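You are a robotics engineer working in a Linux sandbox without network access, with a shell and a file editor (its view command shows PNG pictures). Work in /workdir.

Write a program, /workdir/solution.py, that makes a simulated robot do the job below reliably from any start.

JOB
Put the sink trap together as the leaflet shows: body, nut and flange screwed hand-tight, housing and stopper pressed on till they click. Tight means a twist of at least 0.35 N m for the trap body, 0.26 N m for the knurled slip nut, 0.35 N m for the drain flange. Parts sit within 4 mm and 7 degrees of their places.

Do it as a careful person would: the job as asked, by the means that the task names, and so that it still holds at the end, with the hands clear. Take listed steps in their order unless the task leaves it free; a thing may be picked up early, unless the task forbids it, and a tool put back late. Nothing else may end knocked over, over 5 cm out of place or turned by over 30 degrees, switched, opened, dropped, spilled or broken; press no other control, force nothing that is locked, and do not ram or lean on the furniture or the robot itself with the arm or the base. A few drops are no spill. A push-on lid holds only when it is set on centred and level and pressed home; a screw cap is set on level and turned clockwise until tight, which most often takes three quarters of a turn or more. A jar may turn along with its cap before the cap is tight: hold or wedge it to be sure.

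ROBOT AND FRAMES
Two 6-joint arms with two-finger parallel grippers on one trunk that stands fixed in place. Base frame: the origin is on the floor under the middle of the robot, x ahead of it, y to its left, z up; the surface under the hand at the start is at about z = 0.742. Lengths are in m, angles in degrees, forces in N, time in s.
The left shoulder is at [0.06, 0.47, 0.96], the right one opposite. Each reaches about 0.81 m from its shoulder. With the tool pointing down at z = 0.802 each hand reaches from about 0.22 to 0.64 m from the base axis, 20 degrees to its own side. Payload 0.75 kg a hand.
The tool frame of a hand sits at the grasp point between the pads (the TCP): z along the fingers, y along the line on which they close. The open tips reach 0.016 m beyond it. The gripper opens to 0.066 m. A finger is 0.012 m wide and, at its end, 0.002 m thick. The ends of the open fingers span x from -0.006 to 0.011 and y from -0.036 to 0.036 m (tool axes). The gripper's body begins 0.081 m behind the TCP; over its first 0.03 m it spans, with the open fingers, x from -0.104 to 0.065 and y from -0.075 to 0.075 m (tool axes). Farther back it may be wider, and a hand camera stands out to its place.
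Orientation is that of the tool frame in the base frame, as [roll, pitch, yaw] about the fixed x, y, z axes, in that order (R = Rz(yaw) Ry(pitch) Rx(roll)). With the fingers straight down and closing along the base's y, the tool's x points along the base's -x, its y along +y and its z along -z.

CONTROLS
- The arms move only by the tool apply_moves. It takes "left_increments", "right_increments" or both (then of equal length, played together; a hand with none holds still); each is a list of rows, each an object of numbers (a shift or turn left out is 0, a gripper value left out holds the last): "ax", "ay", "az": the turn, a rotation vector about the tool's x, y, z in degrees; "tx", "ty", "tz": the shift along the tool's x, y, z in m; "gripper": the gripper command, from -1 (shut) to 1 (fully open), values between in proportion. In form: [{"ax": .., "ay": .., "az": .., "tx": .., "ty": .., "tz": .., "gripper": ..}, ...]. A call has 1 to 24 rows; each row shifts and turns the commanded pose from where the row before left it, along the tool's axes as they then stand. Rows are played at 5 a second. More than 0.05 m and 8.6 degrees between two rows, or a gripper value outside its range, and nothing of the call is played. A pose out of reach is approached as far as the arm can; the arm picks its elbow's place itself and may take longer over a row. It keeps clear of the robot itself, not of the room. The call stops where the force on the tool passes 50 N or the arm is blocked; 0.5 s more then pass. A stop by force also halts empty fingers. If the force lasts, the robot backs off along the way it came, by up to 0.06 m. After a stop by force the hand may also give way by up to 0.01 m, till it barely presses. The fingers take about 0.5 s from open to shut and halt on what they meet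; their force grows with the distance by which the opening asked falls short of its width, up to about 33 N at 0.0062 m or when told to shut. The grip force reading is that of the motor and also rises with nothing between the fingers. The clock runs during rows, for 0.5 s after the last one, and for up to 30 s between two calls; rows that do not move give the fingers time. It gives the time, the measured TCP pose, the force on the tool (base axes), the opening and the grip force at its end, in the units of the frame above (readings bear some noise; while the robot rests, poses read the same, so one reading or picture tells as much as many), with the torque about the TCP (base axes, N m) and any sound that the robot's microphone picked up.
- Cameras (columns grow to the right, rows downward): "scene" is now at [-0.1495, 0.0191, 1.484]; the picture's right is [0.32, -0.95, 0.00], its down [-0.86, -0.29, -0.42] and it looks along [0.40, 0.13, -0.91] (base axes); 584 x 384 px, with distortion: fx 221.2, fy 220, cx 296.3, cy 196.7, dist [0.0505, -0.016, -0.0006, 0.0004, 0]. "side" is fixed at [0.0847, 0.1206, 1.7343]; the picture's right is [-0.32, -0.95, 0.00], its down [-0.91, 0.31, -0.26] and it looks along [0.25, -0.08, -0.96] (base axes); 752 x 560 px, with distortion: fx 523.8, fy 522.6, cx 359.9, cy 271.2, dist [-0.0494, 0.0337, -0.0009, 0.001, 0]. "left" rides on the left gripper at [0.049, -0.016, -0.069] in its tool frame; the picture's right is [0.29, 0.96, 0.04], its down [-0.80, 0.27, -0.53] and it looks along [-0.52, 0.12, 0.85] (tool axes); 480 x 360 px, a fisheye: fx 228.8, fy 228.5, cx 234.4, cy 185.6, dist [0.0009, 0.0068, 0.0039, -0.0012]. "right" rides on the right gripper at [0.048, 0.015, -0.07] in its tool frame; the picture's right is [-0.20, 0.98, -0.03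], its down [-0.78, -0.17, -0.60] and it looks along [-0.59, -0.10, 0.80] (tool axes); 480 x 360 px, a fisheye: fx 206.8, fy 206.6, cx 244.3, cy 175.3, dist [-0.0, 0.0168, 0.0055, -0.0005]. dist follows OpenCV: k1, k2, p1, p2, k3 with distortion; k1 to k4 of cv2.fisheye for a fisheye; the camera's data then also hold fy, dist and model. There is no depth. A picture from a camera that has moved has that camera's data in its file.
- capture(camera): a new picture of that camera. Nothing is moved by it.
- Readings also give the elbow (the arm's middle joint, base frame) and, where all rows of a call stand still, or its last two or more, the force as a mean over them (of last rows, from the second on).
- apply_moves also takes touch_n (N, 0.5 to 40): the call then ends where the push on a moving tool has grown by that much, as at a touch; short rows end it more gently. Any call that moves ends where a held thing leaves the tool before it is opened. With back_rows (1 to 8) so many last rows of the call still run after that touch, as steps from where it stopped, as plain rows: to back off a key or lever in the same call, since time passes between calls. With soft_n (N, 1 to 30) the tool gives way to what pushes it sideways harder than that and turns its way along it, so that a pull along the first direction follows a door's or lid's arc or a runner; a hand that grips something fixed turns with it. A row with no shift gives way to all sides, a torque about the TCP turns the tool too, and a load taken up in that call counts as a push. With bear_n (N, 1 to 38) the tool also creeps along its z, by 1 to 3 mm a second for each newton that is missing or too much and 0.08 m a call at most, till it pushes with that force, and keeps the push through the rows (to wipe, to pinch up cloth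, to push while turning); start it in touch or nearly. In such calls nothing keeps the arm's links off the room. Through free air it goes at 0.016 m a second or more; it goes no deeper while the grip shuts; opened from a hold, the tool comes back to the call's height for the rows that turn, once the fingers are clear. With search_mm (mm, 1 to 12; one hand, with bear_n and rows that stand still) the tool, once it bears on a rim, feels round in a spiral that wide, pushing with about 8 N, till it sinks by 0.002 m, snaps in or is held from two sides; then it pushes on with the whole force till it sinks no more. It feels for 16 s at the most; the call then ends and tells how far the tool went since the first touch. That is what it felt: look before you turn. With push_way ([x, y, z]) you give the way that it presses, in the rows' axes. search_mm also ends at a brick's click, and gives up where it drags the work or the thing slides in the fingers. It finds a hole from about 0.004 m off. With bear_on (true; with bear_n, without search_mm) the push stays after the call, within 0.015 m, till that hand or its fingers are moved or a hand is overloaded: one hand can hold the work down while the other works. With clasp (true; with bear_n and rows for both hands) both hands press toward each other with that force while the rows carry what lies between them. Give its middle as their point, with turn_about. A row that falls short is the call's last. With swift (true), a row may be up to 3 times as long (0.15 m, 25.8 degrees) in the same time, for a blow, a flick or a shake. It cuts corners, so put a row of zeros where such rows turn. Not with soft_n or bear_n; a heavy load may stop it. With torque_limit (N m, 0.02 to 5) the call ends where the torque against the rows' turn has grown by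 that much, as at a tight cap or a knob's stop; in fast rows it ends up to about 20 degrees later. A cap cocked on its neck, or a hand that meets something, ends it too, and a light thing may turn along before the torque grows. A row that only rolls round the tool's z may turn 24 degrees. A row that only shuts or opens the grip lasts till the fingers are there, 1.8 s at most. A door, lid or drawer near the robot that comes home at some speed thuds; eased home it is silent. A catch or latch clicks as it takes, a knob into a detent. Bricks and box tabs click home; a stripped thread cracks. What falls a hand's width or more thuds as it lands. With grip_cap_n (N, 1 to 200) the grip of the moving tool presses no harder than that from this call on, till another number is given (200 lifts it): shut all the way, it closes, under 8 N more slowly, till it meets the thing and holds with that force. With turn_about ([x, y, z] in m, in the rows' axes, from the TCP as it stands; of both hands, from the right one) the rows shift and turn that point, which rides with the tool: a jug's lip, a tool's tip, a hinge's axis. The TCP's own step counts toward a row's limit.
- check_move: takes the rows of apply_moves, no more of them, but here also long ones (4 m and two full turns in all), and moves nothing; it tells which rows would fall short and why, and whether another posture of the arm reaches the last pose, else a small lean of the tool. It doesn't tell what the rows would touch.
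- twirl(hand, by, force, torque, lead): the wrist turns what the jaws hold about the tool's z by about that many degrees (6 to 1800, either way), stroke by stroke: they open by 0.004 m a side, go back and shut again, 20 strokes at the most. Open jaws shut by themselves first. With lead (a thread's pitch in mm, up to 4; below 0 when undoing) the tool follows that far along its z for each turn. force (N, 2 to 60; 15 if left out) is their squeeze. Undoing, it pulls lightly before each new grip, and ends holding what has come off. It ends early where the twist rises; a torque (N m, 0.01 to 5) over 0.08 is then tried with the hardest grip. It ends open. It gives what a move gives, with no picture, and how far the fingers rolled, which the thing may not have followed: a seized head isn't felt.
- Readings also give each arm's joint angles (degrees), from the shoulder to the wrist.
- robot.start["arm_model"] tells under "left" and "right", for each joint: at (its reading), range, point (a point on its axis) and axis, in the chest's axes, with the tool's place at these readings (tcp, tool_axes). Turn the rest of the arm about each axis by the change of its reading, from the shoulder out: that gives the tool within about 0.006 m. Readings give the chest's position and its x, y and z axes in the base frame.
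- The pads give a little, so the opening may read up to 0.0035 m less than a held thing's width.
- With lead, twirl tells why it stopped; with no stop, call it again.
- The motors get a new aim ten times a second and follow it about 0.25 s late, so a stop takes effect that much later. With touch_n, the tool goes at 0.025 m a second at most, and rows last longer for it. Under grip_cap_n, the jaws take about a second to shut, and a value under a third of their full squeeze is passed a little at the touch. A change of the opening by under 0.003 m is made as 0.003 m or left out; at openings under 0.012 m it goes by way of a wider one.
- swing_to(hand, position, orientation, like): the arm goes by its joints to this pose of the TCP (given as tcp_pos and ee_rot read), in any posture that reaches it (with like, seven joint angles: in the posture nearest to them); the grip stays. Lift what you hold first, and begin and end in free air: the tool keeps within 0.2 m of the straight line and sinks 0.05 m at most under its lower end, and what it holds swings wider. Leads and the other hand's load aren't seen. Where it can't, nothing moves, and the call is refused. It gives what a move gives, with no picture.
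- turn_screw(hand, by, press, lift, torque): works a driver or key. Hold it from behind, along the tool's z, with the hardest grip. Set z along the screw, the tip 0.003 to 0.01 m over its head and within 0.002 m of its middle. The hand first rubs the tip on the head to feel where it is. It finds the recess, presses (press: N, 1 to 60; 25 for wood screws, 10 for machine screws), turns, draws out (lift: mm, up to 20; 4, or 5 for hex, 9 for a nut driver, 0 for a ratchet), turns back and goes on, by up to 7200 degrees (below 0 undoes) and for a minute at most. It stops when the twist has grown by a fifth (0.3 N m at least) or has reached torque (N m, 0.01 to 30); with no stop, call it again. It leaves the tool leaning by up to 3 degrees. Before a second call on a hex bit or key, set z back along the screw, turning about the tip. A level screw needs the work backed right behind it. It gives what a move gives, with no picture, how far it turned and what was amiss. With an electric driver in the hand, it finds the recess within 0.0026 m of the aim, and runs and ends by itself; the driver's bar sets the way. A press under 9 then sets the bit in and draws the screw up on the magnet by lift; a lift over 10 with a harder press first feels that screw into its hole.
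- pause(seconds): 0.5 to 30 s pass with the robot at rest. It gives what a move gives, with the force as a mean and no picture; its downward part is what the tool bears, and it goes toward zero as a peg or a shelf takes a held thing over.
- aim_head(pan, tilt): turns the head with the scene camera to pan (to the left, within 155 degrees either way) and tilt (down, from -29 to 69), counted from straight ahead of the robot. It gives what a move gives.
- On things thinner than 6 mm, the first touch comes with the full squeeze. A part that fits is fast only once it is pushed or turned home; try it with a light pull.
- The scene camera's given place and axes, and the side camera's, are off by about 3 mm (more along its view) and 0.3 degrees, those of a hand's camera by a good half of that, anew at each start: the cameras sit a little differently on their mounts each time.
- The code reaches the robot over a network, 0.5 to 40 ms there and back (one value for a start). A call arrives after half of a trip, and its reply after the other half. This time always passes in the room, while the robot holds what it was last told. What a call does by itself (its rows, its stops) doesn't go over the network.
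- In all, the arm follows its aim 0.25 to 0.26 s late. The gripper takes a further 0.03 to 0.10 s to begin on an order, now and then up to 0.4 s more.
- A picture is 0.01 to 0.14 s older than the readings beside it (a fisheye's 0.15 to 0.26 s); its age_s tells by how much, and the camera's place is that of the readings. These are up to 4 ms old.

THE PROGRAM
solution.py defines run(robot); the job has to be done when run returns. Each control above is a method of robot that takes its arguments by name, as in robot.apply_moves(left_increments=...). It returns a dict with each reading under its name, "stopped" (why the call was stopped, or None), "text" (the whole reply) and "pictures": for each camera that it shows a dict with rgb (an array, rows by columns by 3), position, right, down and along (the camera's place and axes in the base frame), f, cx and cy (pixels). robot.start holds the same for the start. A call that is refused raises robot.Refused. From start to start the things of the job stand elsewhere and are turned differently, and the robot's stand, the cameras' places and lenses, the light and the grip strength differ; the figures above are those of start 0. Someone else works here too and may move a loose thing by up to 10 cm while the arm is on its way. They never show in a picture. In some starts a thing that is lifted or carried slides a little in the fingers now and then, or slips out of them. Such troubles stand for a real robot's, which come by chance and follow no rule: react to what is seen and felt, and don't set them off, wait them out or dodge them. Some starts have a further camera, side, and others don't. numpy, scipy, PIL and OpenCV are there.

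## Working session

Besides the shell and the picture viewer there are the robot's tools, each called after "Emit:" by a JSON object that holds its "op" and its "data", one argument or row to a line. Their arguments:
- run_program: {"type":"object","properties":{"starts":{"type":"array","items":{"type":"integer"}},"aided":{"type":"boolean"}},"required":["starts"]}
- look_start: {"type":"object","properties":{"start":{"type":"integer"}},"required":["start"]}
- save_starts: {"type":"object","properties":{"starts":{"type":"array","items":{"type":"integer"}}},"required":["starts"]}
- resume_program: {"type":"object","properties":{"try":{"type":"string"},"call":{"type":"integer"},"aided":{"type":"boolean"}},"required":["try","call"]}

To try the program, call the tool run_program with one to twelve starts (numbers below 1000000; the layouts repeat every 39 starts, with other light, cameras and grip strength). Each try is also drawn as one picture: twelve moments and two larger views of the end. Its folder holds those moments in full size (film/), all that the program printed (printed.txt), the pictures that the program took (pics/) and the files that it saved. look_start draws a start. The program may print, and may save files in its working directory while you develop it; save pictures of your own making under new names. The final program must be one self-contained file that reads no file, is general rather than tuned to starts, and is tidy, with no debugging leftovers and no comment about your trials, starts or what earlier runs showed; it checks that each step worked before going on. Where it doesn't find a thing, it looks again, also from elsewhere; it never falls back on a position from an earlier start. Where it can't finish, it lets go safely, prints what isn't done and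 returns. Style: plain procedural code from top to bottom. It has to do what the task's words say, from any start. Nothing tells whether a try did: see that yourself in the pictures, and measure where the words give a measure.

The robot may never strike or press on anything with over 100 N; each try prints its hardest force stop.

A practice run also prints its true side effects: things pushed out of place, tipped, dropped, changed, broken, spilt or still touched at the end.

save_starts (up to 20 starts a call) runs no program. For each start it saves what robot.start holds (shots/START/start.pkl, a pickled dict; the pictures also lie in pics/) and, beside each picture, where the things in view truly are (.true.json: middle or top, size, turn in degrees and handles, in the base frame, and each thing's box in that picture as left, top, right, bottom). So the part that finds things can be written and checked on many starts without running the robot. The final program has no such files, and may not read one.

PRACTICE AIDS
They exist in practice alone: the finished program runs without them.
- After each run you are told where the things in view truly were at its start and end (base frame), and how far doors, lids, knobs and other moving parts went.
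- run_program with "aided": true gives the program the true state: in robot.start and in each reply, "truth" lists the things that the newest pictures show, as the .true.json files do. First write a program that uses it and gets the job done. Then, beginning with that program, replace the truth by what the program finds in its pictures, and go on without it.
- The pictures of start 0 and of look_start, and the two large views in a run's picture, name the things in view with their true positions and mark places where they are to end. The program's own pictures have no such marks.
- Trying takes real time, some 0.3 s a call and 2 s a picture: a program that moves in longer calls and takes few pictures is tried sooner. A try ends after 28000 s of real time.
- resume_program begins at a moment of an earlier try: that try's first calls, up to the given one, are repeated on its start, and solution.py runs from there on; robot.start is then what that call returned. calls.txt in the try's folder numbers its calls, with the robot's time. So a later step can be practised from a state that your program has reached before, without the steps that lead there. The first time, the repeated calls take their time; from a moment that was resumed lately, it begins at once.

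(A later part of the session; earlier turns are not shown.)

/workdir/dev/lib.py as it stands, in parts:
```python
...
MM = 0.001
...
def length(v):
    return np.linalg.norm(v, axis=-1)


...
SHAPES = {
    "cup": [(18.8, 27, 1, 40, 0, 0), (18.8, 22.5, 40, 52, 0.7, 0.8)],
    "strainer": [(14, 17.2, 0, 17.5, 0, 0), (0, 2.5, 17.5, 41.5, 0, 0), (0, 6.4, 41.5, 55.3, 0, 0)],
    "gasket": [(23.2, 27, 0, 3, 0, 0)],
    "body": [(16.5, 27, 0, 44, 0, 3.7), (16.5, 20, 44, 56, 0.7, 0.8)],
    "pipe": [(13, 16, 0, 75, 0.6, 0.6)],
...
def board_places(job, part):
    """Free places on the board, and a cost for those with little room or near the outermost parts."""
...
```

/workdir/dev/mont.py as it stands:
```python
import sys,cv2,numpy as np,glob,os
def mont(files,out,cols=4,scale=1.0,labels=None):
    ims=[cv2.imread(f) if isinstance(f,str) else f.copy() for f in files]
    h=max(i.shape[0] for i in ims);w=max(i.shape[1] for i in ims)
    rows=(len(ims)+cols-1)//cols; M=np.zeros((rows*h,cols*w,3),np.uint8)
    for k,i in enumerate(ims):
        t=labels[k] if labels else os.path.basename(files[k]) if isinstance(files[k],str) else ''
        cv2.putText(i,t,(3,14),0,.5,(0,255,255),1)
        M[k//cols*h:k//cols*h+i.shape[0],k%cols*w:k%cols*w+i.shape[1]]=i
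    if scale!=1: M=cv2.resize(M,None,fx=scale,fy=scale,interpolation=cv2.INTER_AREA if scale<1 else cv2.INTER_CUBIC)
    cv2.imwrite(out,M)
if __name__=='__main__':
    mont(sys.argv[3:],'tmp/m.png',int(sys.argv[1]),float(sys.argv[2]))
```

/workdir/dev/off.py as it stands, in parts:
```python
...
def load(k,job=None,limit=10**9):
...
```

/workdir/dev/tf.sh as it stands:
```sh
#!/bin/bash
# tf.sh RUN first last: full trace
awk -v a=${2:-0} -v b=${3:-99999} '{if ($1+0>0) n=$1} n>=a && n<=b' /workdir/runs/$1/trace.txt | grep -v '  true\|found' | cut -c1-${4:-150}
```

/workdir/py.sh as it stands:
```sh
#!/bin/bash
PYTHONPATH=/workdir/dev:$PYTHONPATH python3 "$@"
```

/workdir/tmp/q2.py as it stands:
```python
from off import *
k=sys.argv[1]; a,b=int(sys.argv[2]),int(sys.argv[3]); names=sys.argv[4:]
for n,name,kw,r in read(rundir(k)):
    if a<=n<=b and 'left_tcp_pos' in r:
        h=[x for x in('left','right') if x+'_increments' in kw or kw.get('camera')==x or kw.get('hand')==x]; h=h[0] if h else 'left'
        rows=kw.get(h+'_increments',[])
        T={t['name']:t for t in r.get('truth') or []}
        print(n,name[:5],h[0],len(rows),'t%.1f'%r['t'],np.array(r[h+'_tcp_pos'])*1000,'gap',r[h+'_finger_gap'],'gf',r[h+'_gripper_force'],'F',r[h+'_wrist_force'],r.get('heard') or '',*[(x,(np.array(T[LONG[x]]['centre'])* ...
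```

Emit:
{"op": "run_program", "data": {
  "starts": [50,51,78,79,80,81,82,83,84,86],
  "aided": true
}}

```text
start 50: the program ran to its end; ended at 1752 s after 1450 calls; force stops 0; side effects: none; picture: runs/065_start50/film.png
truly, at the start (base frame, m): trap cup middle [0.524, 0.068, 0.764], turned -4.0 degrees; hair strainer middle [0.502, -0.01, 0.766], turned 120.0 degrees; black gasket middle [0.391, 0.282, 0.749], turned 88.0 degrees; inlet pipe middle [0.558, 0.205, 0.774], turned -48.0 degrees; blue slip washer middle [0.385, 0.197, 0.75], turned 99.0 degrees; red basin seal middle [0.37, 0.118, 0.751], turned 82.0 degrees; trap body middle [0.53, -0.247, 0.766], turned -38.0 degrees; knurled slip nut middle [0.418, -0.157, 0.748], turned -98.0 degrees; brass drain housing middle [0.315, -0.191, 0.758], turned -52.0 degrees; drain flange middle [0.281, -0.107, 0.749], turned 173.0 degrees; pop-up stopper middle [0.472, -0.318, 0.752], turned -4.0 degrees; plumbing board middle [0.429, -0.007, 0.74], turned -96.0 degrees
truly, at the end (base frame, m): trap cup middle [0.372, -0.062, 0.764], turned -112.0 degrees; hair strainer middle [0.372, -0.063, 0.773], turned 36.0 degrees; black gasket middle [0.372, -0.062, 0.778], turned 175.0 degrees; inlet pipe middle [0.372, -0.062, 0.837], turned -137.0 degrees; blue slip washer middle [0.372, -0.062, 0.835], turned -135.0 degrees; red basin seal middle [0.372, -0.062, 0.893], turned -57.0 degrees; trap body middle [0.364, -0.068, 0.806], turned 123.0 degrees; knurled slip nut middle [0.372, -0.062, 0.833], turned 55.0 degrees; brass drain housing middle [0.372, -0.062, 0.877], turned -106.0 degrees; drain flange middle [0.372, -0.062, 0.893], turned 130.0 degrees; pop-up stopper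 middle [0.372, -0.062, 0.901], turned 29.0 degrees; coral towel middle [0.556, -0.56, 0.755], its own corners [[0.528, -0.443, 0.739], [0.478, -0.546, 0.74], [0.444, -0.662, 0.741], [0.557, -0.466, 0.776]], 29% lying open
off [ 3.22 -0.52  1.15] worst 2.5 scale 0.929 checkpoint 88
cup done at 158 s checkpoint 128
strainer done at 226 s checkpoint 184
gasket done at 342 s checkpoint 270
body done at 635 s checkpoint 517
pipe done at 715 s checkpoint 577
washer done at 826 s checkpoint 657
nut done at 1160 s checkpoint 944
housing done at 1245 s checkpoint 1025
seal done at 1346 s checkpoint 1096
flange done at 1648 s checkpoint 1364
stopper done at 1735 s checkpoint 1442
The trap is put together.

start 51: the program ran to its end; ended at 1860 s after 1590 calls; force stops 0; side effects: none; picture: runs/065_start51/film.png
truly, at the start (base frame, m): trap cup middle [0.463, -0.059, 0.771], turned 96.0 degrees; hair strainer middle [0.611, 0.069, 0.773], turned 6.0 degrees; black gasket middle [0.469, 0.254, 0.755], turned -88.0 degrees; inlet pipe middle [0.616, 0.018, 0.782], turned -67.0 degrees; blue slip washer middle [0.47, 0.17, 0.757], turned 90.0 degrees; red basin seal middle [0.454, 0.086, 0.757], turned -92.0 degrees; trap body middle [0.614, -0.137, 0.773], turned 12.0 degrees; knurled slip nut middle [0.39, -0.076, 0.755], turned 68.0 degrees; brass drain housing middle [0.385, -0.199, 0.765], turned -145.0 degrees; drain flange middle [0.489, -0.142, 0.756], turned -159.0 degrees; pop-up stopper middle [0.561, -0.299, 0.759], turned 79.0 degrees; plumbing board middle [0.515, -0.035, 0.747], turned -95.0 degrees
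truly, at the end (base frame, m): trap cup middle [0.422, -0.145, 0.771], turned 76.0 degrees; hair strainer middle [0.422, -0.144, 0.78], turned -38.0 degrees; black gasket middle [0.421, -0.144, 0.785], turned -40.0 degrees; inlet pipe middle [0.422, -0.145, 0.844], turned -116.0 degrees; blue slip washer middle [0.421, -0.145, 0.842], turned 125.0 degrees; red basin seal middle [0.422, -0.145, 0.9], turned -95.0 degrees; trap body middle [0.412, -0.146, 0.813], turned 95.0 degrees; knurled slip nut middle [0.422, -0.145, 0.84], turned -15.0 degrees; brass drain housing middle [0.422, -0.145, 0.884], turned -158.0 degrees; drain flange middle [0.422, -0.145, 0.9], turned -64.0 degrees; pop-up stopper middle [0.422, -0.145, 0.908], turned 102.0 degrees; coral towel middle [0.651, -0.585, 0.762], its own corners [[0.621, -0.469, 0.747], [0.573, -0.572, 0.747], [0.541, -0.689, 0.748], [0.651, -0.491, 0.783]], 29% lying open
off [ 6.67  2.98 -3.17] worst 3.5 scale 0.939 checkpoint 88
cup: the cup doesn't show in the fingers
   at call 114
cup done at 254 s checkpoint 199
strainer done at 347 s checkpoint 273
gasket done at 466 s checkpoint 366
body done at 761 s checkpoint 617
pipe done at 840 s checkpoint 675
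washer done at 961 s checkpoint 771
nut done at 1318 s checkpoint 1091
housing done at 1397 s checkpoint 1165
seal done at 1480 s checkpoint 1239
flange done at 1770 s checkpoint 1511
stopper done at 1844 s checkpoint 1582
The trap is put together.

start 78: the program ran to its end; ended at 1745 s after 1527 calls; force stops 0; side effects: none; picture: runs/065_start78/film.png
truly, at the start (base frame, m): trap cup middle [0.411, -0.026, 0.771], turned -52.0 degrees; hair strainer middle [0.386, 0.045, 0.773], turned 58.0 degrees; black gasket middle [0.302, 0.276, 0.756], turned 115.0 degrees; inlet pipe middle [0.368, 0.24, 0.782], turned 89.0 degrees; blue slip washer middle [0.308, 0.193, 0.758], turned -88.0 degrees; red basin seal middle [0.308, 0.115, 0.758], turned 96.0 degrees; trap body middle [0.524, 0.008, 0.773], turned -31.0 degrees; knurled slip nut middle [0.409, -0.141, 0.756], turned -90.0 degrees; brass drain housing middle [0.543, -0.104, 0.763], turned -96.0 degrees; drain flange middle [0.318, -0.085, 0.757], turned 48.0 degrees; pop-up stopper middle [0.338, -0.291, 0.76], turned 163.0 degrees; plumbing board middle [0.38, -0.004, 0.748], turned -88.0 degrees
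truly, at the end (base frame, m): trap cup middle [0.393, 0.138, 0.771], turned 160.0 degrees; hair strainer middle [0.393, 0.137, 0.781], turned 60.0 degrees; black gasket middle [0.393, 0.137, 0.786], turned 73.0 degrees; inlet pipe middle [0.394, 0.137, 0.845], turned 98.0 degrees; blue slip washer middle [0.394, 0.138, 0.842], turned -141.0 degrees; red basin seal middle [0.395, 0.138, 0.901], turned -15.0 degrees; trap body middle [0.402, 0.134, 0.813], turned -111.0 degrees; knurled slip nut middle [0.393, 0.138, 0.841], turned 11.0 degrees; brass drain housing middle [0.394, 0.137, 0.885], turned -44.0 degrees; drain flange middle [0.394, 0.137, 0.901], turned -89.0 degrees; pop-up stopper middle [0.394, 0.137, 0.908], turned -4.0 degrees; coral towel middle [0.593, -0.519, 0.763], its own corners [[0.548, -0.408, 0.748], [0.514, -0.517, 0.748], [0.498, -0.637, 0.749], [0.581, -0.426, 0.784]], 29% lying open
off [-0.77  1.23 -0.47] worst 1.2 scale 0.931 checkpoint 88
cup done at 161 s checkpoint 131
strainer done at 224 s checkpoint 195
gasket done at 317 s checkpoint 285
body done at 616 s checkpoint 534
pipe done at 674 s checkpoint 589
washer done at 754 s checkpoint 663
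nut done at 1108 s checkpoint 965
housing done at 1225 s checkpoint 1065
seal done at 1297 s checkpoint 1133
flange done at 1604 s checkpoint 1416
stopper done at 1732 s checkpoint 1519
The trap is put together.

start 79: the program ran to its end; ended at 2149 s after 1740 calls; force stops 0; side effects: none; picture: runs/065_start79/film.png
truly, at the start (base frame, m): trap cup middle [0.413, -0.04, 0.769], turned 99.0 degrees; hair strainer middle [0.474, 0.259, 0.771], turned -78.0 degrees; black gasket middle [0.392, 0.308, 0.753], turned -85.0 degrees; inlet pipe middle [0.456, 0.088, 0.78], turned -97.0 degrees; blue slip washer middle [0.395, 0.222, 0.755], turned 83.0 degrees; red basin seal middle [0.394, 0.13, 0.755], turned 81.0 degrees; trap body middle [0.53, -0.158, 0.771], turned 175.0 degrees; knurled slip nut middle [0.412, -0.152, 0.753], turned 96.0 degrees; brass drain housing middle [0.351, -0.307, 0.763], turned -160.0 degrees; drain flange middle [0.577, -0.009, 0.755], turned -96.0 degrees; pop-up stopper middle [0.564, -0.265, 0.757], turned 59.0 degrees; plumbing board middle [0.459, 0.007, 0.746], turned -90.0 degrees
truly, at the end (base frame, m): trap cup middle [0.381, -0.063, 0.769], turned 97.0 degrees; hair strainer middle [0.382, -0.062, 0.779], turned 4.0 degrees; black gasket middle [0.382, -0.062, 0.784], turned 91.0 degrees; inlet pipe middle [0.381, -0.062, 0.844], turned -51.0 degrees; blue slip washer middle [0.382, -0.062, 0.841], turned -110.0 degrees; red basin seal middle [0.382, -0.062, 0.901], turned -49.0 degrees; trap body middle [0.381, -0.053, 0.812], turned 0.0 degrees; knurled slip nut middle [0.381, -0.063, 0.84], turned -178.0 degrees; brass drain housing middle [0.381, -0.062, 0.885], turned -138.0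 degrees; drain flange middle [0.381, -0.062, 0.901], turned 91.0 degrees; pop-up stopper middle [0.381, -0.062, 0.908], turned 88.0 degrees; coral towel middle [0.645, -0.528, 0.761], its own corners [[0.605, -0.415, 0.745], [0.566, -0.523, 0.746], [0.546, -0.642, 0.747], [0.637, -0.434, 0.782]], 29% lying open
off [-2.88 -0.18 -0.46] worst 2.2 scale 0.952 checkpoint 88
cup done at 156 s checkpoint 129
strainer done at 241 s checkpoint 190
gasket done at 354 s checkpoint 272
body done at 670 s checkpoint 544
pipe done at 751 s checkpoint 606
washer done at 952 s checkpoint 762
nut done at 1290 s checkpoint 1058
housing done at 1375 s checkpoint 1134
seal: the left arm was stopped: stopped in row 6 (left hand): the held thing left the tool; the commanded pose is now the measured one
   at call 1159
seal: the left arm was stopped: stopped in row 8 (left hand): the held thing left the tool; the commanded pose is now the measured one
   at call 1235
seal done at 1730 s checkpoint 1381
flange done at 2058 s checkpoint 1666
stopper done at 2133 s checkpoint 1732
The trap is put together.

start 80: the program ran to its end; ended at 1724 s after 1469 calls; force stops 0; side effects: none; picture: runs/065_start80/film.png
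truly, at the start (base frame, m): trap cup middle [0.419, -0.024, 0.779], turned -100.0 degrees; hair strainer middle [0.484, -0.032, 0.781], turned 93.0 degrees; black gasket middle [0.4, 0.291, 0.76], turned -69.0 degrees; inlet pipe middle [0.552, 0.211, 0.791], turned -22.0 degrees; blue slip washer middle [0.393, 0.201, 0.762], turned 109.0 degrees; red basin seal middle [0.385, 0.122, 0.762], turned -94.0 degrees; trap body middle [0.345, -0.085, 0.781], turned -104.0 degrees; knurled slip nut middle [0.561, 0.022, 0.761], turned 38.0 degrees; brass drain housing middle [0.553, -0.133, 0.772], turned 160.0 degrees; drain flange middle [0.487, -0.179, 0.762], turned -21.0 degrees; pop-up stopper middle [0.272, -0.243, 0.762], turned -156.0 degrees; plumbing board middle [0.442, -0.003, 0.752], turned -94.0 degrees
truly, at the end (base frame, m): trap cup middle [0.414, -0.087, 0.779], turned 40.0 degrees; hair strainer middle [0.414, -0.087, 0.789], turned -90.0 degrees; black gasket middle [0.414, -0.087, 0.795], turned -123.0 degrees; inlet pipe middle [0.414, -0.087, 0.862], turned 113.0 degrees; blue slip washer middle [0.414, -0.087, 0.859], turned 178.0 degrees; red basin seal middle [0.413, -0.087, 0.925], turned -97.0 degrees; trap body middle [0.404, -0.09, 0.826], turned 107.0 degrees; knurled slip nut middle [0.414, -0.087, 0.857], turned -90.0 degrees; brass drain housing middle [0.414, -0.087, 0.907], turned 139.0 degrees; drain flange middle [0.414, -0.087, 0.925], turned -63.0 degrees; pop-up stopper middle [0.414, -0.087, 0.934], turned 70.0 degrees; coral towel middle [0.594, -0.549, 0.767], its own corners [[0.561, -0.434, 0.752], [0.516, -0.539, 0.752], [0.488, -0.656, 0.753], [0.592, -0.455, 0.788]], 29% lying open
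off [ 3.61 -1.14 -0.13] worst 2.4 scale 1.061 checkpoint 88
cup done at 154 s checkpoint 129
strainer done at 210 s checkpoint 186
gasket done at 329 s checkpoint 271
body done at 614 s checkpoint 517
pipe done at 696 s checkpoint 580
washer done at 848 s checkpoint 697
nut done at 1187 s checkpoint 986
housing done at 1270 s checkpoint 1064
seal done at 1351 s checkpoint 1133
flange done at 1622 s checkpoint 1382
stopper done at 1709 s checkpoint 1461
The trap is put together.

start 81: the program ran to its end; ended at 2252 s after 1925 calls; force stops 0; side effects: none; picture: runs/065_start81/film.png
truly, at the start (base frame, m): trap cup middle [0.469, 0.057, 0.768], turned 173.0 degrees; hair strainer middle [0.421, -0.045, 0.77], turned -40.0 degrees; black gasket middle [0.376, 0.32, 0.753], turned -92.0 degrees; inlet pipe middle [0.556, 0.24, 0.779], turned 4.0 degrees; blue slip washer middle [0.373, 0.232, 0.754], turned 101.0 degrees; red basin seal middle [0.38, 0.151, 0.754], turned -94.0 degrees; trap body middle [0.533, -0.061, 0.77], turned -4.0 degrees; knurled slip nut middle [0.577, 0.015, 0.752], turned 119.0 degrees; brass drain housing middle [0.316, 0.072, 0.762], turned 29.0 degrees; drain flange middle [0.285, -0.064, 0.747], turned 36.0 degrees; pop-up stopper middle [0.445, -0.314, 0.75], turned 37.0 degrees; plumbing board middle [0.443, 0.036, 0.744], turned -90.0 degrees
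truly, at the end (base frame, m): trap cup middle [0.438, 0.068, 0.768], turned -96.0 degrees; hair strainer middle [0.439, 0.068, 0.777], turned 52.0 degrees; black gasket middle [0.438, 0.068, 0.782], turned -23.0 degrees; inlet pipe middle [0.438, 0.069, 0.842], turned -107.0 degrees; blue slip washer middle [0.438, 0.069, 0.84], turned 72.0 degrees; red basin seal middle [0.438, 0.069, 0.899], turned -125.0 degrees; trap body middle [0.437, 0.078, 0.81], turned 7.0 degrees; knurled slip nut middle [0.438, 0.068, 0.838], turned -37.0 degrees; brass drain housing middle [0.438, 0.069, 0.883], turned -50.0 degrees; drain flange middle [0.438, 0.069, 0.899], turned -4.0 degrees; pop-up stopper middle [0.438, 0.069, 0.907], turned -80.0 degrees; coral towel middle [0.633, -0.498, 0.759], its own corners [[0.593, -0.385, 0.743], [0.554, -0.493, 0.744], [0.535, -0.612, 0.745], [0.624, -0.404, 0.78]], 29% lying open
off [-1.75  3.56  5.52] worst 3.7 scale 0.949 checkpoint 88
cup done at 158 s checkpoint 129
strainer done at 211 s checkpoint 183
gasket: the fingers didn't shut on the gasket
   at call 198
gasket done at 421 s checkpoint 345
body: the body isn't screwed home
   at call 759
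body done at 1098 s checkpoint 912
pipe done at 1156 s checkpoint 971
washer done at 1246 s checkpoint 1050
nut done at 1643 s checkpoint 1391
housing done at 1739 s checkpoint 1485
seal done at 1816 s checkpoint 1552
flange done at 2138 s checkpoint 1841
stopper done at 2238 s checkpoint 1917
The trap is put together.

start 82: the program ran to its end; ended at 1856 s after 1535 calls; force stops 0; side effects: none; picture: runs/065_start82/film.png
truly, at the start (base frame, m): trap cup middle [0.493, 0.056, 0.764], turned -67.0 degrees; hair strainer middle [0.443, 0.203, 0.766], turned -42.0 degrees; black gasket middle [0.35, 0.351, 0.75], turned 95.0 degrees; inlet pipe middle [0.418, 0.16, 0.775], turned 152.0 degrees; blue slip washer middle [0.36, 0.272, 0.751], turned -87.0 degrees; red basin seal middle [0.37, 0.187, 0.751], turned 110.0 degrees; trap body middle [0.595, 0.065, 0.766], turned -165.0 degrees; knurled slip nut middle [0.327, 0.041, 0.749], turned -107.0 degrees; brass drain housing middle [0.426, -0.012, 0.758], turned -40.0 degrees; drain flange middle [0.321, -0.075, 0.75], turned -47.0 degrees; pop-up stopper middle [0.459, -0.225, 0.753], turned 34.0 degrees; plumbing board middle [0.449, 0.083, 0.741], turned -83.0 degrees
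truly, at the end (base frame, m): trap cup middle [0.411, -0.106, 0.764], turned 37.0 degrees; hair strainer middle [0.411, -0.105, 0.773], turned -159.0 degrees; black gasket middle [0.412, -0.106, 0.779], turned 71.0 degrees; inlet pipe middle [0.412, -0.106, 0.837], turned -41.0 degrees; blue slip washer middle [0.411, -0.106, 0.835], turned 107.0 degrees; red basin seal middle [0.412, -0.106, 0.892], turned -72.0 degrees; trap body middle [0.402, -0.103, 0.806], turned 72.0 degrees; knurled slip nut middle [0.411, -0.106, 0.833], turned 65.0 degrees; brass drain housing middle [0.412, -0.106, 0.877], turned 15.0 degrees; drain flange middle [0.412, -0.106, 0.892], turned 171.0 degrees; pop-up stopper middle [0.412, -0.106, 0.9], turned 18.0 degrees; coral towel middle [0.697, -0.427, 0.756], its own corners [[0.644, -0.32, 0.74], [0.617, -0.431, 0.741], [0.611, -0.552, 0.742], [0.677, -0.335, 0.777]], 29% lying open
off [ 2.83  3.11 -1.97] worst 2.6 scale 0.929 checkpoint 88
cup done at 159 s checkpoint 133
strainer done at 257 s checkpoint 216
gasket done at 377 s checkpoint 301
body done at 714 s checkpoint 586
pipe done at 819 s checkpoint 671
washer done at 929 s checkpoint 751
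nut done at 1275 s checkpoint 1061
housing done at 1377 s checkpoint 1140
seal done at 1483 s checkpoint 1217
flange done at 1761 s checkpoint 1453
stopper done at 1840 s checkpoint 1527
The trap is put together.

start 83: the program ran to its end; ended at 1818 s after 1538 calls; force stops 0; side effects: none; picture: runs/065_start83/film.png
truly, at the start (base frame, m): trap cup middle [0.473, -0.094, 0.761], turned -72.0 degrees; hair strainer middle [0.36, -0.013, 0.763], turned -67.0 degrees; black gasket middle [0.399, 0.25, 0.745], turned -98.0 degrees; inlet pipe middle [0.563, 0.1, 0.772], turned 41.0 degrees; blue slip washer middle [0.389, 0.167, 0.746], turned -112.0 degrees; red basin seal middle [0.386, 0.094, 0.747], turned 92.0 degrees; trap body middle [0.46, -0.261, 0.763], turned 32.0 degrees; knurled slip nut middle [0.265, -0.219, 0.743], turned -146.0 degrees; brass drain housing middle [0.54, -0.257, 0.755], turned 100.0 degrees; drain flange middle [0.334, -0.208, 0.746], turned -24.0 degrees; pop-up stopper middle [0.483, -0.393, 0.743], turned 84.0 degrees; plumbing board middle [0.435, -0.032, 0.737], turned -96.0 degrees
truly, at the end (base frame, m): trap cup middle [0.366, -0.106, 0.761], turned -121.0 degrees; black gasket middle [0.366, -0.106, 0.776], turned 17.0 degrees; inlet pipe middle [0.366, -0.106, 0.836], turned -35.0 degrees; blue slip washer middle [0.366, -0.106, 0.834], turned 45.0 degrees; red basin seal middle [0.366, -0.107, 0.894], turned 101.0 degrees; trap body middle [0.367, -0.096, 0.804], turned -5.0 degrees; knurled slip nut middle [0.366, -0.106, 0.832], turned 36.0 degrees; brass drain housing middle [0.366, -0.106, 0.877], turned 78.0 degrees; drain flange middle [0.366, -0.106, 0.894], turned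 -88.0 degrees; pop-up stopper middle [0.366, -0.106, 0.901], turned 124.0 degrees; coral towel middle [0.564, -0.584, 0.752], its own corners [[0.536, -0.468, 0.736], [0.486, -0.571, 0.737], [0.453, -0.687, 0.738], [0.565, -0.49, 0.773]], 29% lying open
off [ 2.55 -1.62  1.08] worst 1.7 scale 0.965 checkpoint 88
cup done at 154 s checkpoint 130
strainer done at 207 s checkpoint 184
gasket done at 344 s checkpoint 290
body: the cup doesn't show where it was
   at call 504
body done at 778 s checkpoint 637
pipe done at 859 s checkpoint 699
washer done at 969 s checkpoint 780
nut done at 1290 s checkpoint 1066
housing done at 1370 s checkpoint 1143
seal done at 1449 s checkpoint 1211
flange done at 1722 s checkpoint 1460
stopper done at 1802 s checkpoint 1530
The trap is put together.

start 84: the program ran to its end; ended at 1905 s after 1597 calls; force stops 0; side effects: none; picture: runs/065_start84/film.png
truly, at the start (base frame, m): trap cup middle [0.478, 0.03, 0.78], turned 74.0 degrees; hair strainer middle [0.361, 0.116, 0.782], turned 56.0 degrees; black gasket middle [0.42, 0.276, 0.764], turned -110.0 degrees; inlet pipe middle [0.383, -0.044, 0.791], turned -99.0 degrees; blue slip washer middle [0.42, 0.196, 0.766], turned 104.0 degrees; red basin seal middle [0.429, 0.114, 0.766], turned 109.0 degrees; trap body middle [0.604, -0.106, 0.782], turned -165.0 degrees; knurled slip nut middle [0.626, 0.071, 0.764], turned -98.0 degrees; brass drain housing middle [0.368, 0.034, 0.774], turned 138.0 degrees; drain flange middle [0.367, -0.168, 0.765], turned -171.0 degrees; pop-up stopper middle [0.416, -0.381, 0.762], turned 32.0 degrees; plumbing board middle [0.492, 0.001, 0.756], turned -89.0 degrees
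truly, at the end (base frame, m): trap cup middle [0.433, -0.109, 0.78], turned 78.0 degrees; black gasket middle [0.434, -0.109, 0.794], turned 27.0 degrees; inlet pipe middle [0.433, -0.109, 0.854], turned 144.0 degrees; blue slip washer middle [0.433, -0.109, 0.852], turned 172.0 degrees; red basin seal middle [0.433, -0.109, 0.911], turned -14.0 degrees; trap body middle [0.428, -0.117, 0.822], turned 144.0 degrees; knurled slip nut middle [0.433, -0.109, 0.85], turned -180.0 degrees; brass drain housing middle [0.433, -0.109, 0.895], turned 122.0 degrees; drain flange middle [0.433, -0.109, 0.911], turned -132.0 degrees; pop-up stopper middle [0.433, -0.109, 0.918], turned -178.0 degrees; coral towel middle [0.675, -0.528, 0.771], its own corners [[0.633, -0.416, 0.755], [0.595, -0.524, 0.756], [0.577, -0.644, 0.757], [0.665, -0.435, 0.792]], 29% lying open
off [-1.29  7.77 -2.65] worst 8.7 scale 0.950 checkpoint 88
cup done at 154 s checkpoint 128
strainer done at 217 s checkpoint 186
gasket done at 387 s checkpoint 320
body done at 682 s checkpoint 578
pipe done at 741 s checkpoint 634
washer: the left arm was stopped: stopped in row 13 (left hand): the held thing left the tool; the commanded pose is now the measured one
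   at call 655
washer done at 976 s checkpoint 790
nut done at 1310 s checkpoint 1080
housing done at 1390 s checkpoint 1158
seal done at 1520 s checkpoint 1259
flange done at 1806 s checkpoint 1521
stopper done at 1890 s checkpoint 1589
The trap is put together.

start 86: the program ran to its end; ended at 2430 s after 1630 calls; force stops 0; side effects: none; picture: runs/065_start86/film.png
truly, at the start (base frame, m): trap cup middle [0.364, 0.025, 0.766], turned -126.0 degrees; hair strainer middle [0.499, -0.007, 0.768], turned -85.0 degrees; black gasket middle [0.386, 0.293, 0.747], turned 72.0 degrees; inlet pipe middle [0.448, 0.115, 0.779], turned 81.0 degrees; blue slip washer middle [0.379, 0.207, 0.749], turned 104.0 degrees; red basin seal middle [0.378, 0.122, 0.75], turned 87.0 degrees; trap body middle [0.54, -0.11, 0.768], turned -159.0 degrees; knurled slip nut middle [0.3, -0.148, 0.748], turned 178.0 degrees; brass drain housing middle [0.548, -0.266, 0.759], turned 67.0 degrees; drain flange middle [0.377, -0.077, 0.75], turned 38.0 degrees; pop-up stopper middle [0.292, -0.247, 0.753], turned 22.0 degrees; plumbing board middle [0.44, -0.001, 0.739], turned -93.0 degrees
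truly, at the end (base frame, m): trap cup middle [0.288, 0.016, 0.769], turned -35.0 degrees; hair strainer middle [0.276, -0.001, 0.762], turned -57.0 degrees; black gasket middle [0.278, 0.003, 0.767], turned 144.0 degrees; inlet pipe middle [0.233, -0.06, 0.757], turned -22.0 degrees; blue slip washer middle [0.241, -0.05, 0.758], turned 135.0 degrees; red basin seal middle [0.38, 0.122, 0.75], turned 84.0 degrees; trap body middle [0.252, -0.017, 0.758], turned 157.0 degrees; knurled slip nut middle [0.242, -0.049, 0.759], turned -9.0 degrees; brass drain housing middle [0.206, -0.097, 0.749], turned 15.0 degrees; drain flange middle [0.378, -0.077, 0.75], turned 38.0 degrees; pop-up stopper middle [0.292, -0.248, 0.753], turned 22.0 degrees; coral towel middle [0.6, -0.545, 0.754], its own corners [[0.566, -0.43, 0.738], [0.522, -0.535, 0.739], [0.495, -0.653, 0.74], [0.596, -0.451, 0.775]], 29% lying open
off [-4.04  3.26  0.76] worst 6.1 scale 1.081 checkpoint 88
cup done at 154 s checkpoint 129
strainer done at 243 s checkpoint 201
gasket done at 342 s checkpoint 290
body done at 658 s checkpoint 552
pipe done at 726 s checkpoint 612
washer done at 879 s checkpoint 747
nut done at 1278 s checkpoint 1088
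housing done at 1380 s checkpoint 1171
seal: the housing doesn't show where it was
   at call 1194
seal: the pictures don't show the trap standing
   at call 1293
seal: the pictures don't show the trap standing
   at call 1375
seal: the pictures don't show the trap standing
   at call 1457
seal: the pictures don't show the trap standing
   at call 1539
seal: the pictures don't show the trap standing
   at call 1621
Not done: seal, flange, stopper.
```

```bash
cd /workdir; dev/tf.sh 065_start86 1158 1180 130; ./py.sh tmp/q2.py 65_86 1159 1175 cup housing | cut -c1-190
```

```text
1158   down want 2.0 miss [ 0.01 -0.04  7.77] push 0.5 | z 163.6 gap 46.5 F [ 0.10 -0.60  1.70] Mz 0.03 
1159   down want 2.4 miss [ 0.51 -0.67  5.96] push 0.5 | z 161.9 gap 46.9 F [ 2.00 -2.30 10.00] Mz -0.03 
1160   down want 2.0 miss [ 0.76 -1.10  5.93] push 2.5 | z 161.9 gap 46.9 F [-0.20 -1.10 13.00] Mz -0.05 
1160 reached 156.8 | z 161.9 gap 46.9 F [-0.20 -1.10 13.00] Mz -0.05 
1162 bear 4 | z 162.0 gap 42.6 F [-0.30 -0.28 11.90] Mz -0.02 
1163 bear 7 | z 161.9 gap 42.6 F [-0.69  0.88 12.10] Mz 0.01 
1164 bear 10 | z 161.8 gap 42.6 F [-0.65  0.99 16.50] Mz 0.00 
1165 bear 13 | z 161.7 gap 42.6 F [-1.54  1.91 19.78] Mz -0.03 
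1166 bear 16 | z 161.6 gap 42.6 F [-2.40  3.83 21.72] Mz 0.04 
1167 bear 19 | z 161.7 gap 42.6 F [-1.75  1.34 25.15] Mz -0.02 
1168 bear 22 | z 160.6 gap 42.6 F [-2.92  3.86 27.25] Mz 0.01  heard: snap
1169 bear 0 | z 161.3 gap 42.6 F [-1.02  0.81  4.71] Mz 0.03 
1171 ===== take seal left 30.0 282.08 -54.95 3.08 | z 186.7 gap 52.5 F [ 1.50 -0.90 -2.40] Mz 0.01 
1175 fit seal x1  score 0.52 moved [ 0.29 -0.32  0.21] tilt [ 0.00  0.00] z 7.1 | err [-3.19 -0.51  0.13] ttilt 0 yaw 87.0
1178   down want 2.0 miss [-0.42  0.04  5.28] push 0.1 | z 23.6 gap 20.5 F [-3.70  2.00  1.80] Mz 0.04 
1179   down want 2.0 miss [-0.86  0.35  2.88] push 0.0 | z 21.4 gap 20.5 F [-3.40  1.30  1.20] Mz 0.00 
1180   down want 2.0 miss [-0.04 -0.42  1.63] push 0.4 | z 20.3 gap 20.5 F [-1.90  1.50  1.00] Mz -0.02 
1159 apply l 1 t1364.0 [ 353.90   40.10  931.10] gap 0.0469 gf 0.5 F [2.0, -2.3, 10.0]  ('cup', [359, 48, 766], 0, -143.0) ('housing', [359, 48, 899], 0, 104.0)
1160 apply l 1 t1364.7 [ 354.10   39.70  931.10] gap 0.0469 gf 0.7 F [-0.2, -1.1, 13.0]  ('cup', [359, 47, 766], 0, -143.0) ('housing', [359, 48, 899], 0, 104.0)
1161 apply l 1 t1366.1 [ 354.00   39.40  931.20] gap 0.0426 gf 33.0 F [0.6, -1.9, 12.1]  ('cup', [359, 47, 766], 0, -143.0) ('housing', [360, 47, 899], 0, 104.0)
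1162 apply l 4 t1367.5 [ 353.90   39.30  931.20] gap 0.0426 gf 33.3 F [0.1, -1.6, 11.8]  ('cup', [359, 47, 766], 0, -143.0) ('housing', [360, 47, 899], 0, 104.0)
1163 apply l 4 t1368.8 [ 353.90   39.30  931.10] gap 0.0426 gf 33.3 F [-0.5, 1.0, 11.6]  ('cup', [359, 47, 766], 0, -143.0) ('housing', [360, 47, 899], 0, 104.0)
1164 apply l 4 t1370.1 [ 354.00   39.10  931.00] gap 0.0426 gf 32.6 F [0.2, 1.1, 17.2]  ('cup', [359, 47, 766], 0, -143.0) ('housing', [360, 47, 899], 0, 104.0)
1165 apply l 4 t1371.5 [ 354.10   39.20  930.90] gap 0.0426 gf 33.2 F [-0.7, 1.0, 21.0]  ('cup', [359, 47, 766], 0, -143.0) ('housing', [360, 47, 898], 0, 104.0)
1166 apply l 4 t1372.8 [ 354.00   39.30  930.70] gap 0.0426 gf 33.0 F [-2.6, 4.0, 22.1]  ('cup', [359, 47, 766], 0, -143.0) ('housing', [360, 47, 898], 0, 104.0)
1167 apply l 4 t1374.1 [ 354.00   39.40  930.80] gap 0.0426 gf 33.4 F [-2.0, 1.5, 25.9]  ('cup', [359, 47, 766], 0, -143.0) ('housing', [360, 47, 898], 0, 104.0)
1168 apply l 4 t1375.5 [ 353.80   39.70  929.60] gap 0.0426 gf 32.8 F [-3.9, 3.5, 28.1] snap ('cup', [359, 47, 766], 0, -143.0) ('housing', [360, 48, 897], 0, 104.0)
1169 apply l 4 t1376.8 [ 353.70   40.10  930.40] gap 0.0426 gf 33.0 F [-0.7, 1.7, 5.0]  ('cup', [359, 47, 766], 0, -143.0) ('housing', [360, 48, 898], 0, 104.0)
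1170 apply l 1 t1377.7 [ 354.70   39.50  930.40] gap 0.0525 gf 0.1 F [1.9, -3.4, 3.4]  ('cup', [359, 47, 766], 0, -143.0) ('housing', [360, 47, 898], 0, 104.0)
1171 apply l 7 t1379.6 [ 354.10   40.60  957.80] gap 0.0525 gf 0.0 F [1.5, -0.9, -2.4]  ('cup', [359, 47, 766], 0, -143.0) ('housing', [360, 48, 898], 0, 104.0)
1172 apply l 1 t1381.9 [ 353.90   40.90  959.30] gap 0.0396 gf 0.0 F [-0.6, -0.7, -1.8]  ('cup', [359, 47, 766], 0, -143.0) ('housing', [360, 48, 898], 0, 104.0)
1173 apply l 24 t1387.7 [ 387.30   92.70  936.40] gap 0.0396 gf 0.1 F [4.5, -3.9, -0.7]  ('cup', [359, 47, 766], 0, -143.0) ('housing', [360, 48, 898], 0, 104.0)
1174 apply l 21 t1392.5 [ 402.50  131.00  796.70] gap 0.0396 gf 0.0 F [-0.9, 0.3, 1.1]  ('cup', [359, 47, 766], 0, -143.0) ('housing', [360, 48, 898], 0, 104.0)
```

```bash
cd /workdir && ./py.sh tmp/q2.py 65_86 1176 1196 cup housing | awk 'NR<3||NR>8' | cut -c1-190; ls runs/065_start86/pics | tail -2; sed -n '/^def groups/,/^$/p' tmp/z1.py | head -5; cat dev/logger.py | head -30
```

```text
1176 apply l 1 t1393.5 [ 403.20  132.30  795.80] gap 0.0205 gf 0.0 F [1.5, -0.3, 1.5]  ('cup', [359, 47, 766], 0, -143.0) ('housing', [360, 48, 898], 0, 104.0)
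1177 apply l 4 t1394.9 [ 399.80  130.50  783.60] gap 0.0205 gf 0.1 F [-2.0, 2.1, 1.0]  ('cup', [359, 47, 766], 0, -143.0) ('housing', [360, 48, 898], 0, 104.0)
1184 apply l 1 t1400.2 [ 403.80  130.00  771.60] gap 0.0205 gf 0.1 F [-2.1, 2.1, 2.0]  ('cup', [359, 47, 766], 0, -143.0) ('housing', [360, 48, 898], 0, 104.0)
1185 apply l 1 t1400.9 [ 404.40  129.60  770.90] gap 0.0205 gf 0.0 F [-1.3, 0.2, 1.3]  ('cup', [359, 47, 766], 0, -143.0) ('housing', [360, 48, 898], 0, 104.0)
1186 apply l 1 t1401.6 [ 404.60  129.00  769.20] gap 0.0205 gf 0.1 F [-0.8, 0.0, 1.8]  ('cup', [359, 47, 766], 0, -143.0) ('housing', [360, 48, 898], 0, 104.0)
1187 apply l 1 t1402.3 [ 403.90  128.90  766.40] gap 0.0205 gf 0.1 F [-0.9, 1.6, 1.9]  ('cup', [359, 47, 766], 0, -143.0) ('housing', [360, 48, 898], 0, 104.0)
1188 apply l 1 t1403.3 [ 404.60  128.60  766.60] gap 0.005 gf 33.1 F [-0.6, 1.2, 2.7]  ('cup', [359, 47, 766], 0, -143.0) ('housing', [360, 48, 898], 0, 104.0)
1189 apply l 6 t1405.0 [ 404.00  127.10  790.70] gap 0.005 gf 33.2 F [2.4, -2.7, -3.5]  ('cup', [359, 47, 766], 0, -143.0) ('housing', [360, 48, 898], 0, 104.0)
1191 apply l 19 t1410.2 [ 392.60   37.10  966.50] gap 0.005 gf 33.2 F [-2.2, 2.3, 0.7] thud ('cup', [288, 16, 769], 97, -35.0) ('housing', [206, -97, 749], 99, 15.0)
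1193 apply l 7 t1412.2 [341.30  -0.90 967.10] gap 0.005 gf 32.7 F [0.2, -0.8, 1.4]  ('cup', [288, 16, 769], 97, -35.0) ('housing', [206, -97, 749], 99, 15.0)
1196 apply l 5 t1414.8 [ 339.60    0.40  982.00] gap 0.005 gf 33.0 F [0.1, -0.2, -3.2]  ('cup', [288, 16, 769], 97, -35.0) ('housing', [206, -97, 749], 99, 15.0)
986_left.json
986_left.png
def groups(k):
    d=rundir(k); job=pickle.load(open(glob.glob(d+'/state_*.pkl')[0],'rb')); job.truth={}
    job,shots=load(k,job); done=set()
    for n,tag,kw,i in job.notes:
        if tag!='look' or (n,kw['fit'][0]) in done: continue
import pickle, time, numpy as np
class Logged:
    """Development proxy: appends every call and reply (without pixels) to log.pkl."""
    def __init__(self, robot):
        self._r=robot; self.start=robot.start; self.Refused=robot.Refused; self.n=0
        self._f=open('log.pkl','wb'); self.truth={}
        self._put('start',{},robot.start)
    def _put(self,name,k,r):
        for t in r.get('truth') or []: self.truth[t['name']]=dict(t,n=self.n)
        r=dict(r); r['pictures']={c:{a:b for a,b in p.items() if a!='rgb'} for c,p in r.get('pictures',{}).items()}
        pickle.dump((self.n,name,k,r),self._f); self._f.flush()
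    def note(self,tag,**k):
        pickle.dump((self.n,'note:'+tag,k,{}),self._f); self._f.flush()
    def __getattr__(self,name):
        def call(**k):
            self.n+=1
            try: r=getattr(self._r,name)(**k)
            except self.Refused as e:
                self._put(name,k,{'refused':str(e)}); raise
            self._put(name,k,r); return r
        return call
def read(d):
    out=[]
    with open(d+'/log.pkl','rb') as f:
        while True:
            try: out.append(pickle.load(f))
            except EOFError: return out
```

```bash
cd /workdir && ./py.sh tmp/q2.py 65_86 1189 1189 cup body seal | cut -c60-220; cat > tmp/r5.py <<'E'
from off import *
import glob,re,os
seen=set()
for f in sorted(glob.glob('/workdir/runs/0[56]*_start*/state_88.pkl'),reverse=True):
    k=f.split('/')[-2]; n=int(k[9:])%39
    if n in seen or int(k[:3])<55: continue
    seen.add(n); job=pickle.load(open(f,'rb'))
    for p in job.parts.values(): p.shape=np.array(SHAPES[p.name])*MM
    cup=job.parts['cup']; late=list(SHAPES)[4:]; row=[]
    for w in (0,1,3):
        places,cost=board_places(job,cup)
        free=np.array([length((places-job.parts[m].frame[:3,3])[:,:2])-(48*MM+job.parts[m].shape[:,1].max())*job.scale for m in late])
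        cost=cost+w*(np.maximum(10*MM-free,0)/.015).sum(0)
        reach=np.array([length((places-arm.shoulder)[:,:2]) for arm in job.arms])
        for span,limit,ease in zip(np.sort(reach,0),(0.555,0.75),(0.025,0.08)): cost+=(ease/np.maximum(limit-span,1e-4))**2
        b=np.argmin(cost+np.maximum(0.36-places[:,0],0)/0.02)
        row.append('%s r%s %s %3.0f'%((places[b,:2]/MM).round().astype(int),(np.sort(reach[:,b])/MM).round().astype(int),late[free[:,b].argmin()][:4],free[:,b].min()/MM))
    print(n,*row,sep=' | ')
E
./py.sh tmp/r5.py | sort -n
```

```text
gf 33.2 F [2.4, -2.7, -3.5]  ('cup', [359, 47, 766], 0, -143.0) ('body', [362, 58, 815], 0, -17.0) ('seal', [380, 122, 773], 1, 86.0)
0 | [ 393  134] r[ 473  690] seal  18 | [ 393  134] r[ 473  690] seal  18 | [ 393  134] r[ 473  690] seal  18
1 | [379 -58] r[ 521  617] nut  31 | [379 -58] r[ 521  617] nut  31 | [379 -58] r[ 521  617] nut  31
2 | [ 425 -100] r[ 520  677] flan  21 | [ 425 -100] r[ 520  677] flan  21 | [ 425 -100] r[ 520  677] flan  21
3 | [ 401   67] r[ 528  636] hous  16 | [ 401   67] r[ 528  636] hous  16 | [ 401   67] r[ 528  636] hous  16
4 | [ 413 -104] r[ 509  674] flan  23 | [ 413 -104] r[ 509  674] flan  23 | [ 413 -104] r[ 509  674] flan  23
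5 | [ 371 -113] r[ 474  661] flan  29 | [ 371 -113] r[ 474  661] flan  29 | [ 371 -113] r[ 474  661] flan  29
6 | [ 435 -107] r[ 522  688] flan  11 | [ 435 -107] r[ 522  688] flan  11 | [ 435 -107] r[ 522  688] flan  11
7 | [ 444  111] r[ 526  697] seal  25 | [ 444  111] r[ 526  697] seal  25 | [ 444  111] r[ 526  697] seal  25
8 | [ 359   36] r[ 527  588] seal   9 | [ 359   36] r[ 527  588] seal   9 | [ 354   36] r[ 525  585] seal  10
9 | [404 -91] r[ 512  658] flan  23 | [404 -91] r[ 512  658] flan  23 | [404 -91] r[ 512  658] flan  23
10 | [ 361   51] r[ 516  602] nut  24 | [ 361   51] r[ 516  602] nut  24 | [ 361   51] r[ 516  602] nut  24
11 | [376 -64] r[ 514  621] flan  30 | [376 -64] r[ 514  621] flan  30 | [376 -64] r[ 514  621] flan  30
12 | [ 427 -139] r[ 494  711] flan  -3 | [ 427 -139] r[ 494  711] flan  -3 | [ 427 -139] r[ 494  711] flan  -3
13 | [358 -62] r[ 505  610] flan  12 | [358 -62] r[ 505  610] flan  12 | [358 -62] r[ 505  610] flan  12
14 | [433 -88] r[ 534  671] stop  22 | [433 -88] r[ 534  671] stop  22 | [433 -88] r[ 534  671] stop  22
15 | [ 346   27] r[ 527  573] seal   8 | [ 346   22] r[ 531  569] seal  12 | [ 346   22] r[ 531  569] seal  12
16 | [ 398  101] r[ 500  663] flan  17 | [ 398  101] r[ 500  663] flan  17 | [ 398  101] r[ 500  663] flan  17
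17 | [ 359  114] r[ 465  656] flan  31 | [ 359  114] r[ 465  656] flan  31 | [ 359  114] r[ 465  656] flan  31
18 | [385 -88] r[ 501  646] flan  14 | [385 -88] r[ 501  646] flan  14 | [385 -88] r[ 501  646] flan  14
19 | [421 -88] r[ 526  665] flan   7 | [416 -88] r[ 523  662] flan   9 | [421 -83] r[ 530  661] flan  12
20 | [ 363   52] r[ 516  604] seal  21 | [ 363   52] r[ 516  604] seal  21 | [ 363   52] r[ 516  604] seal  21
21 | [ 403   78] r[ 521  646] seal  21 | [ 403   78] r[ 521  646] seal  21 | [ 403   78] r[ 521  646] seal  21
22 | [ 410 -111] r[ 501  678] flan   8 | [420 -96] r[ 519  670] flan  10 | [420 -96] r[ 519  670] flan  10
23 | [ 444   95] r[ 537  684] seal   5 | [ 444   95] r[ 537  684] seal   5 | [ 444   95] r[ 537  684] seal   5
24 | [ 362   57] r[ 512  608] nut  51 | [ 362   57] r[ 512  608] nut  51 | [ 362   57] r[ 512  608] nut  51
25 | [413 -86] r[ 522  659] nut  25 | [413 -86] r[ 522  659] nut  25 | [413 -86] r[ 522  659] nut  25
```

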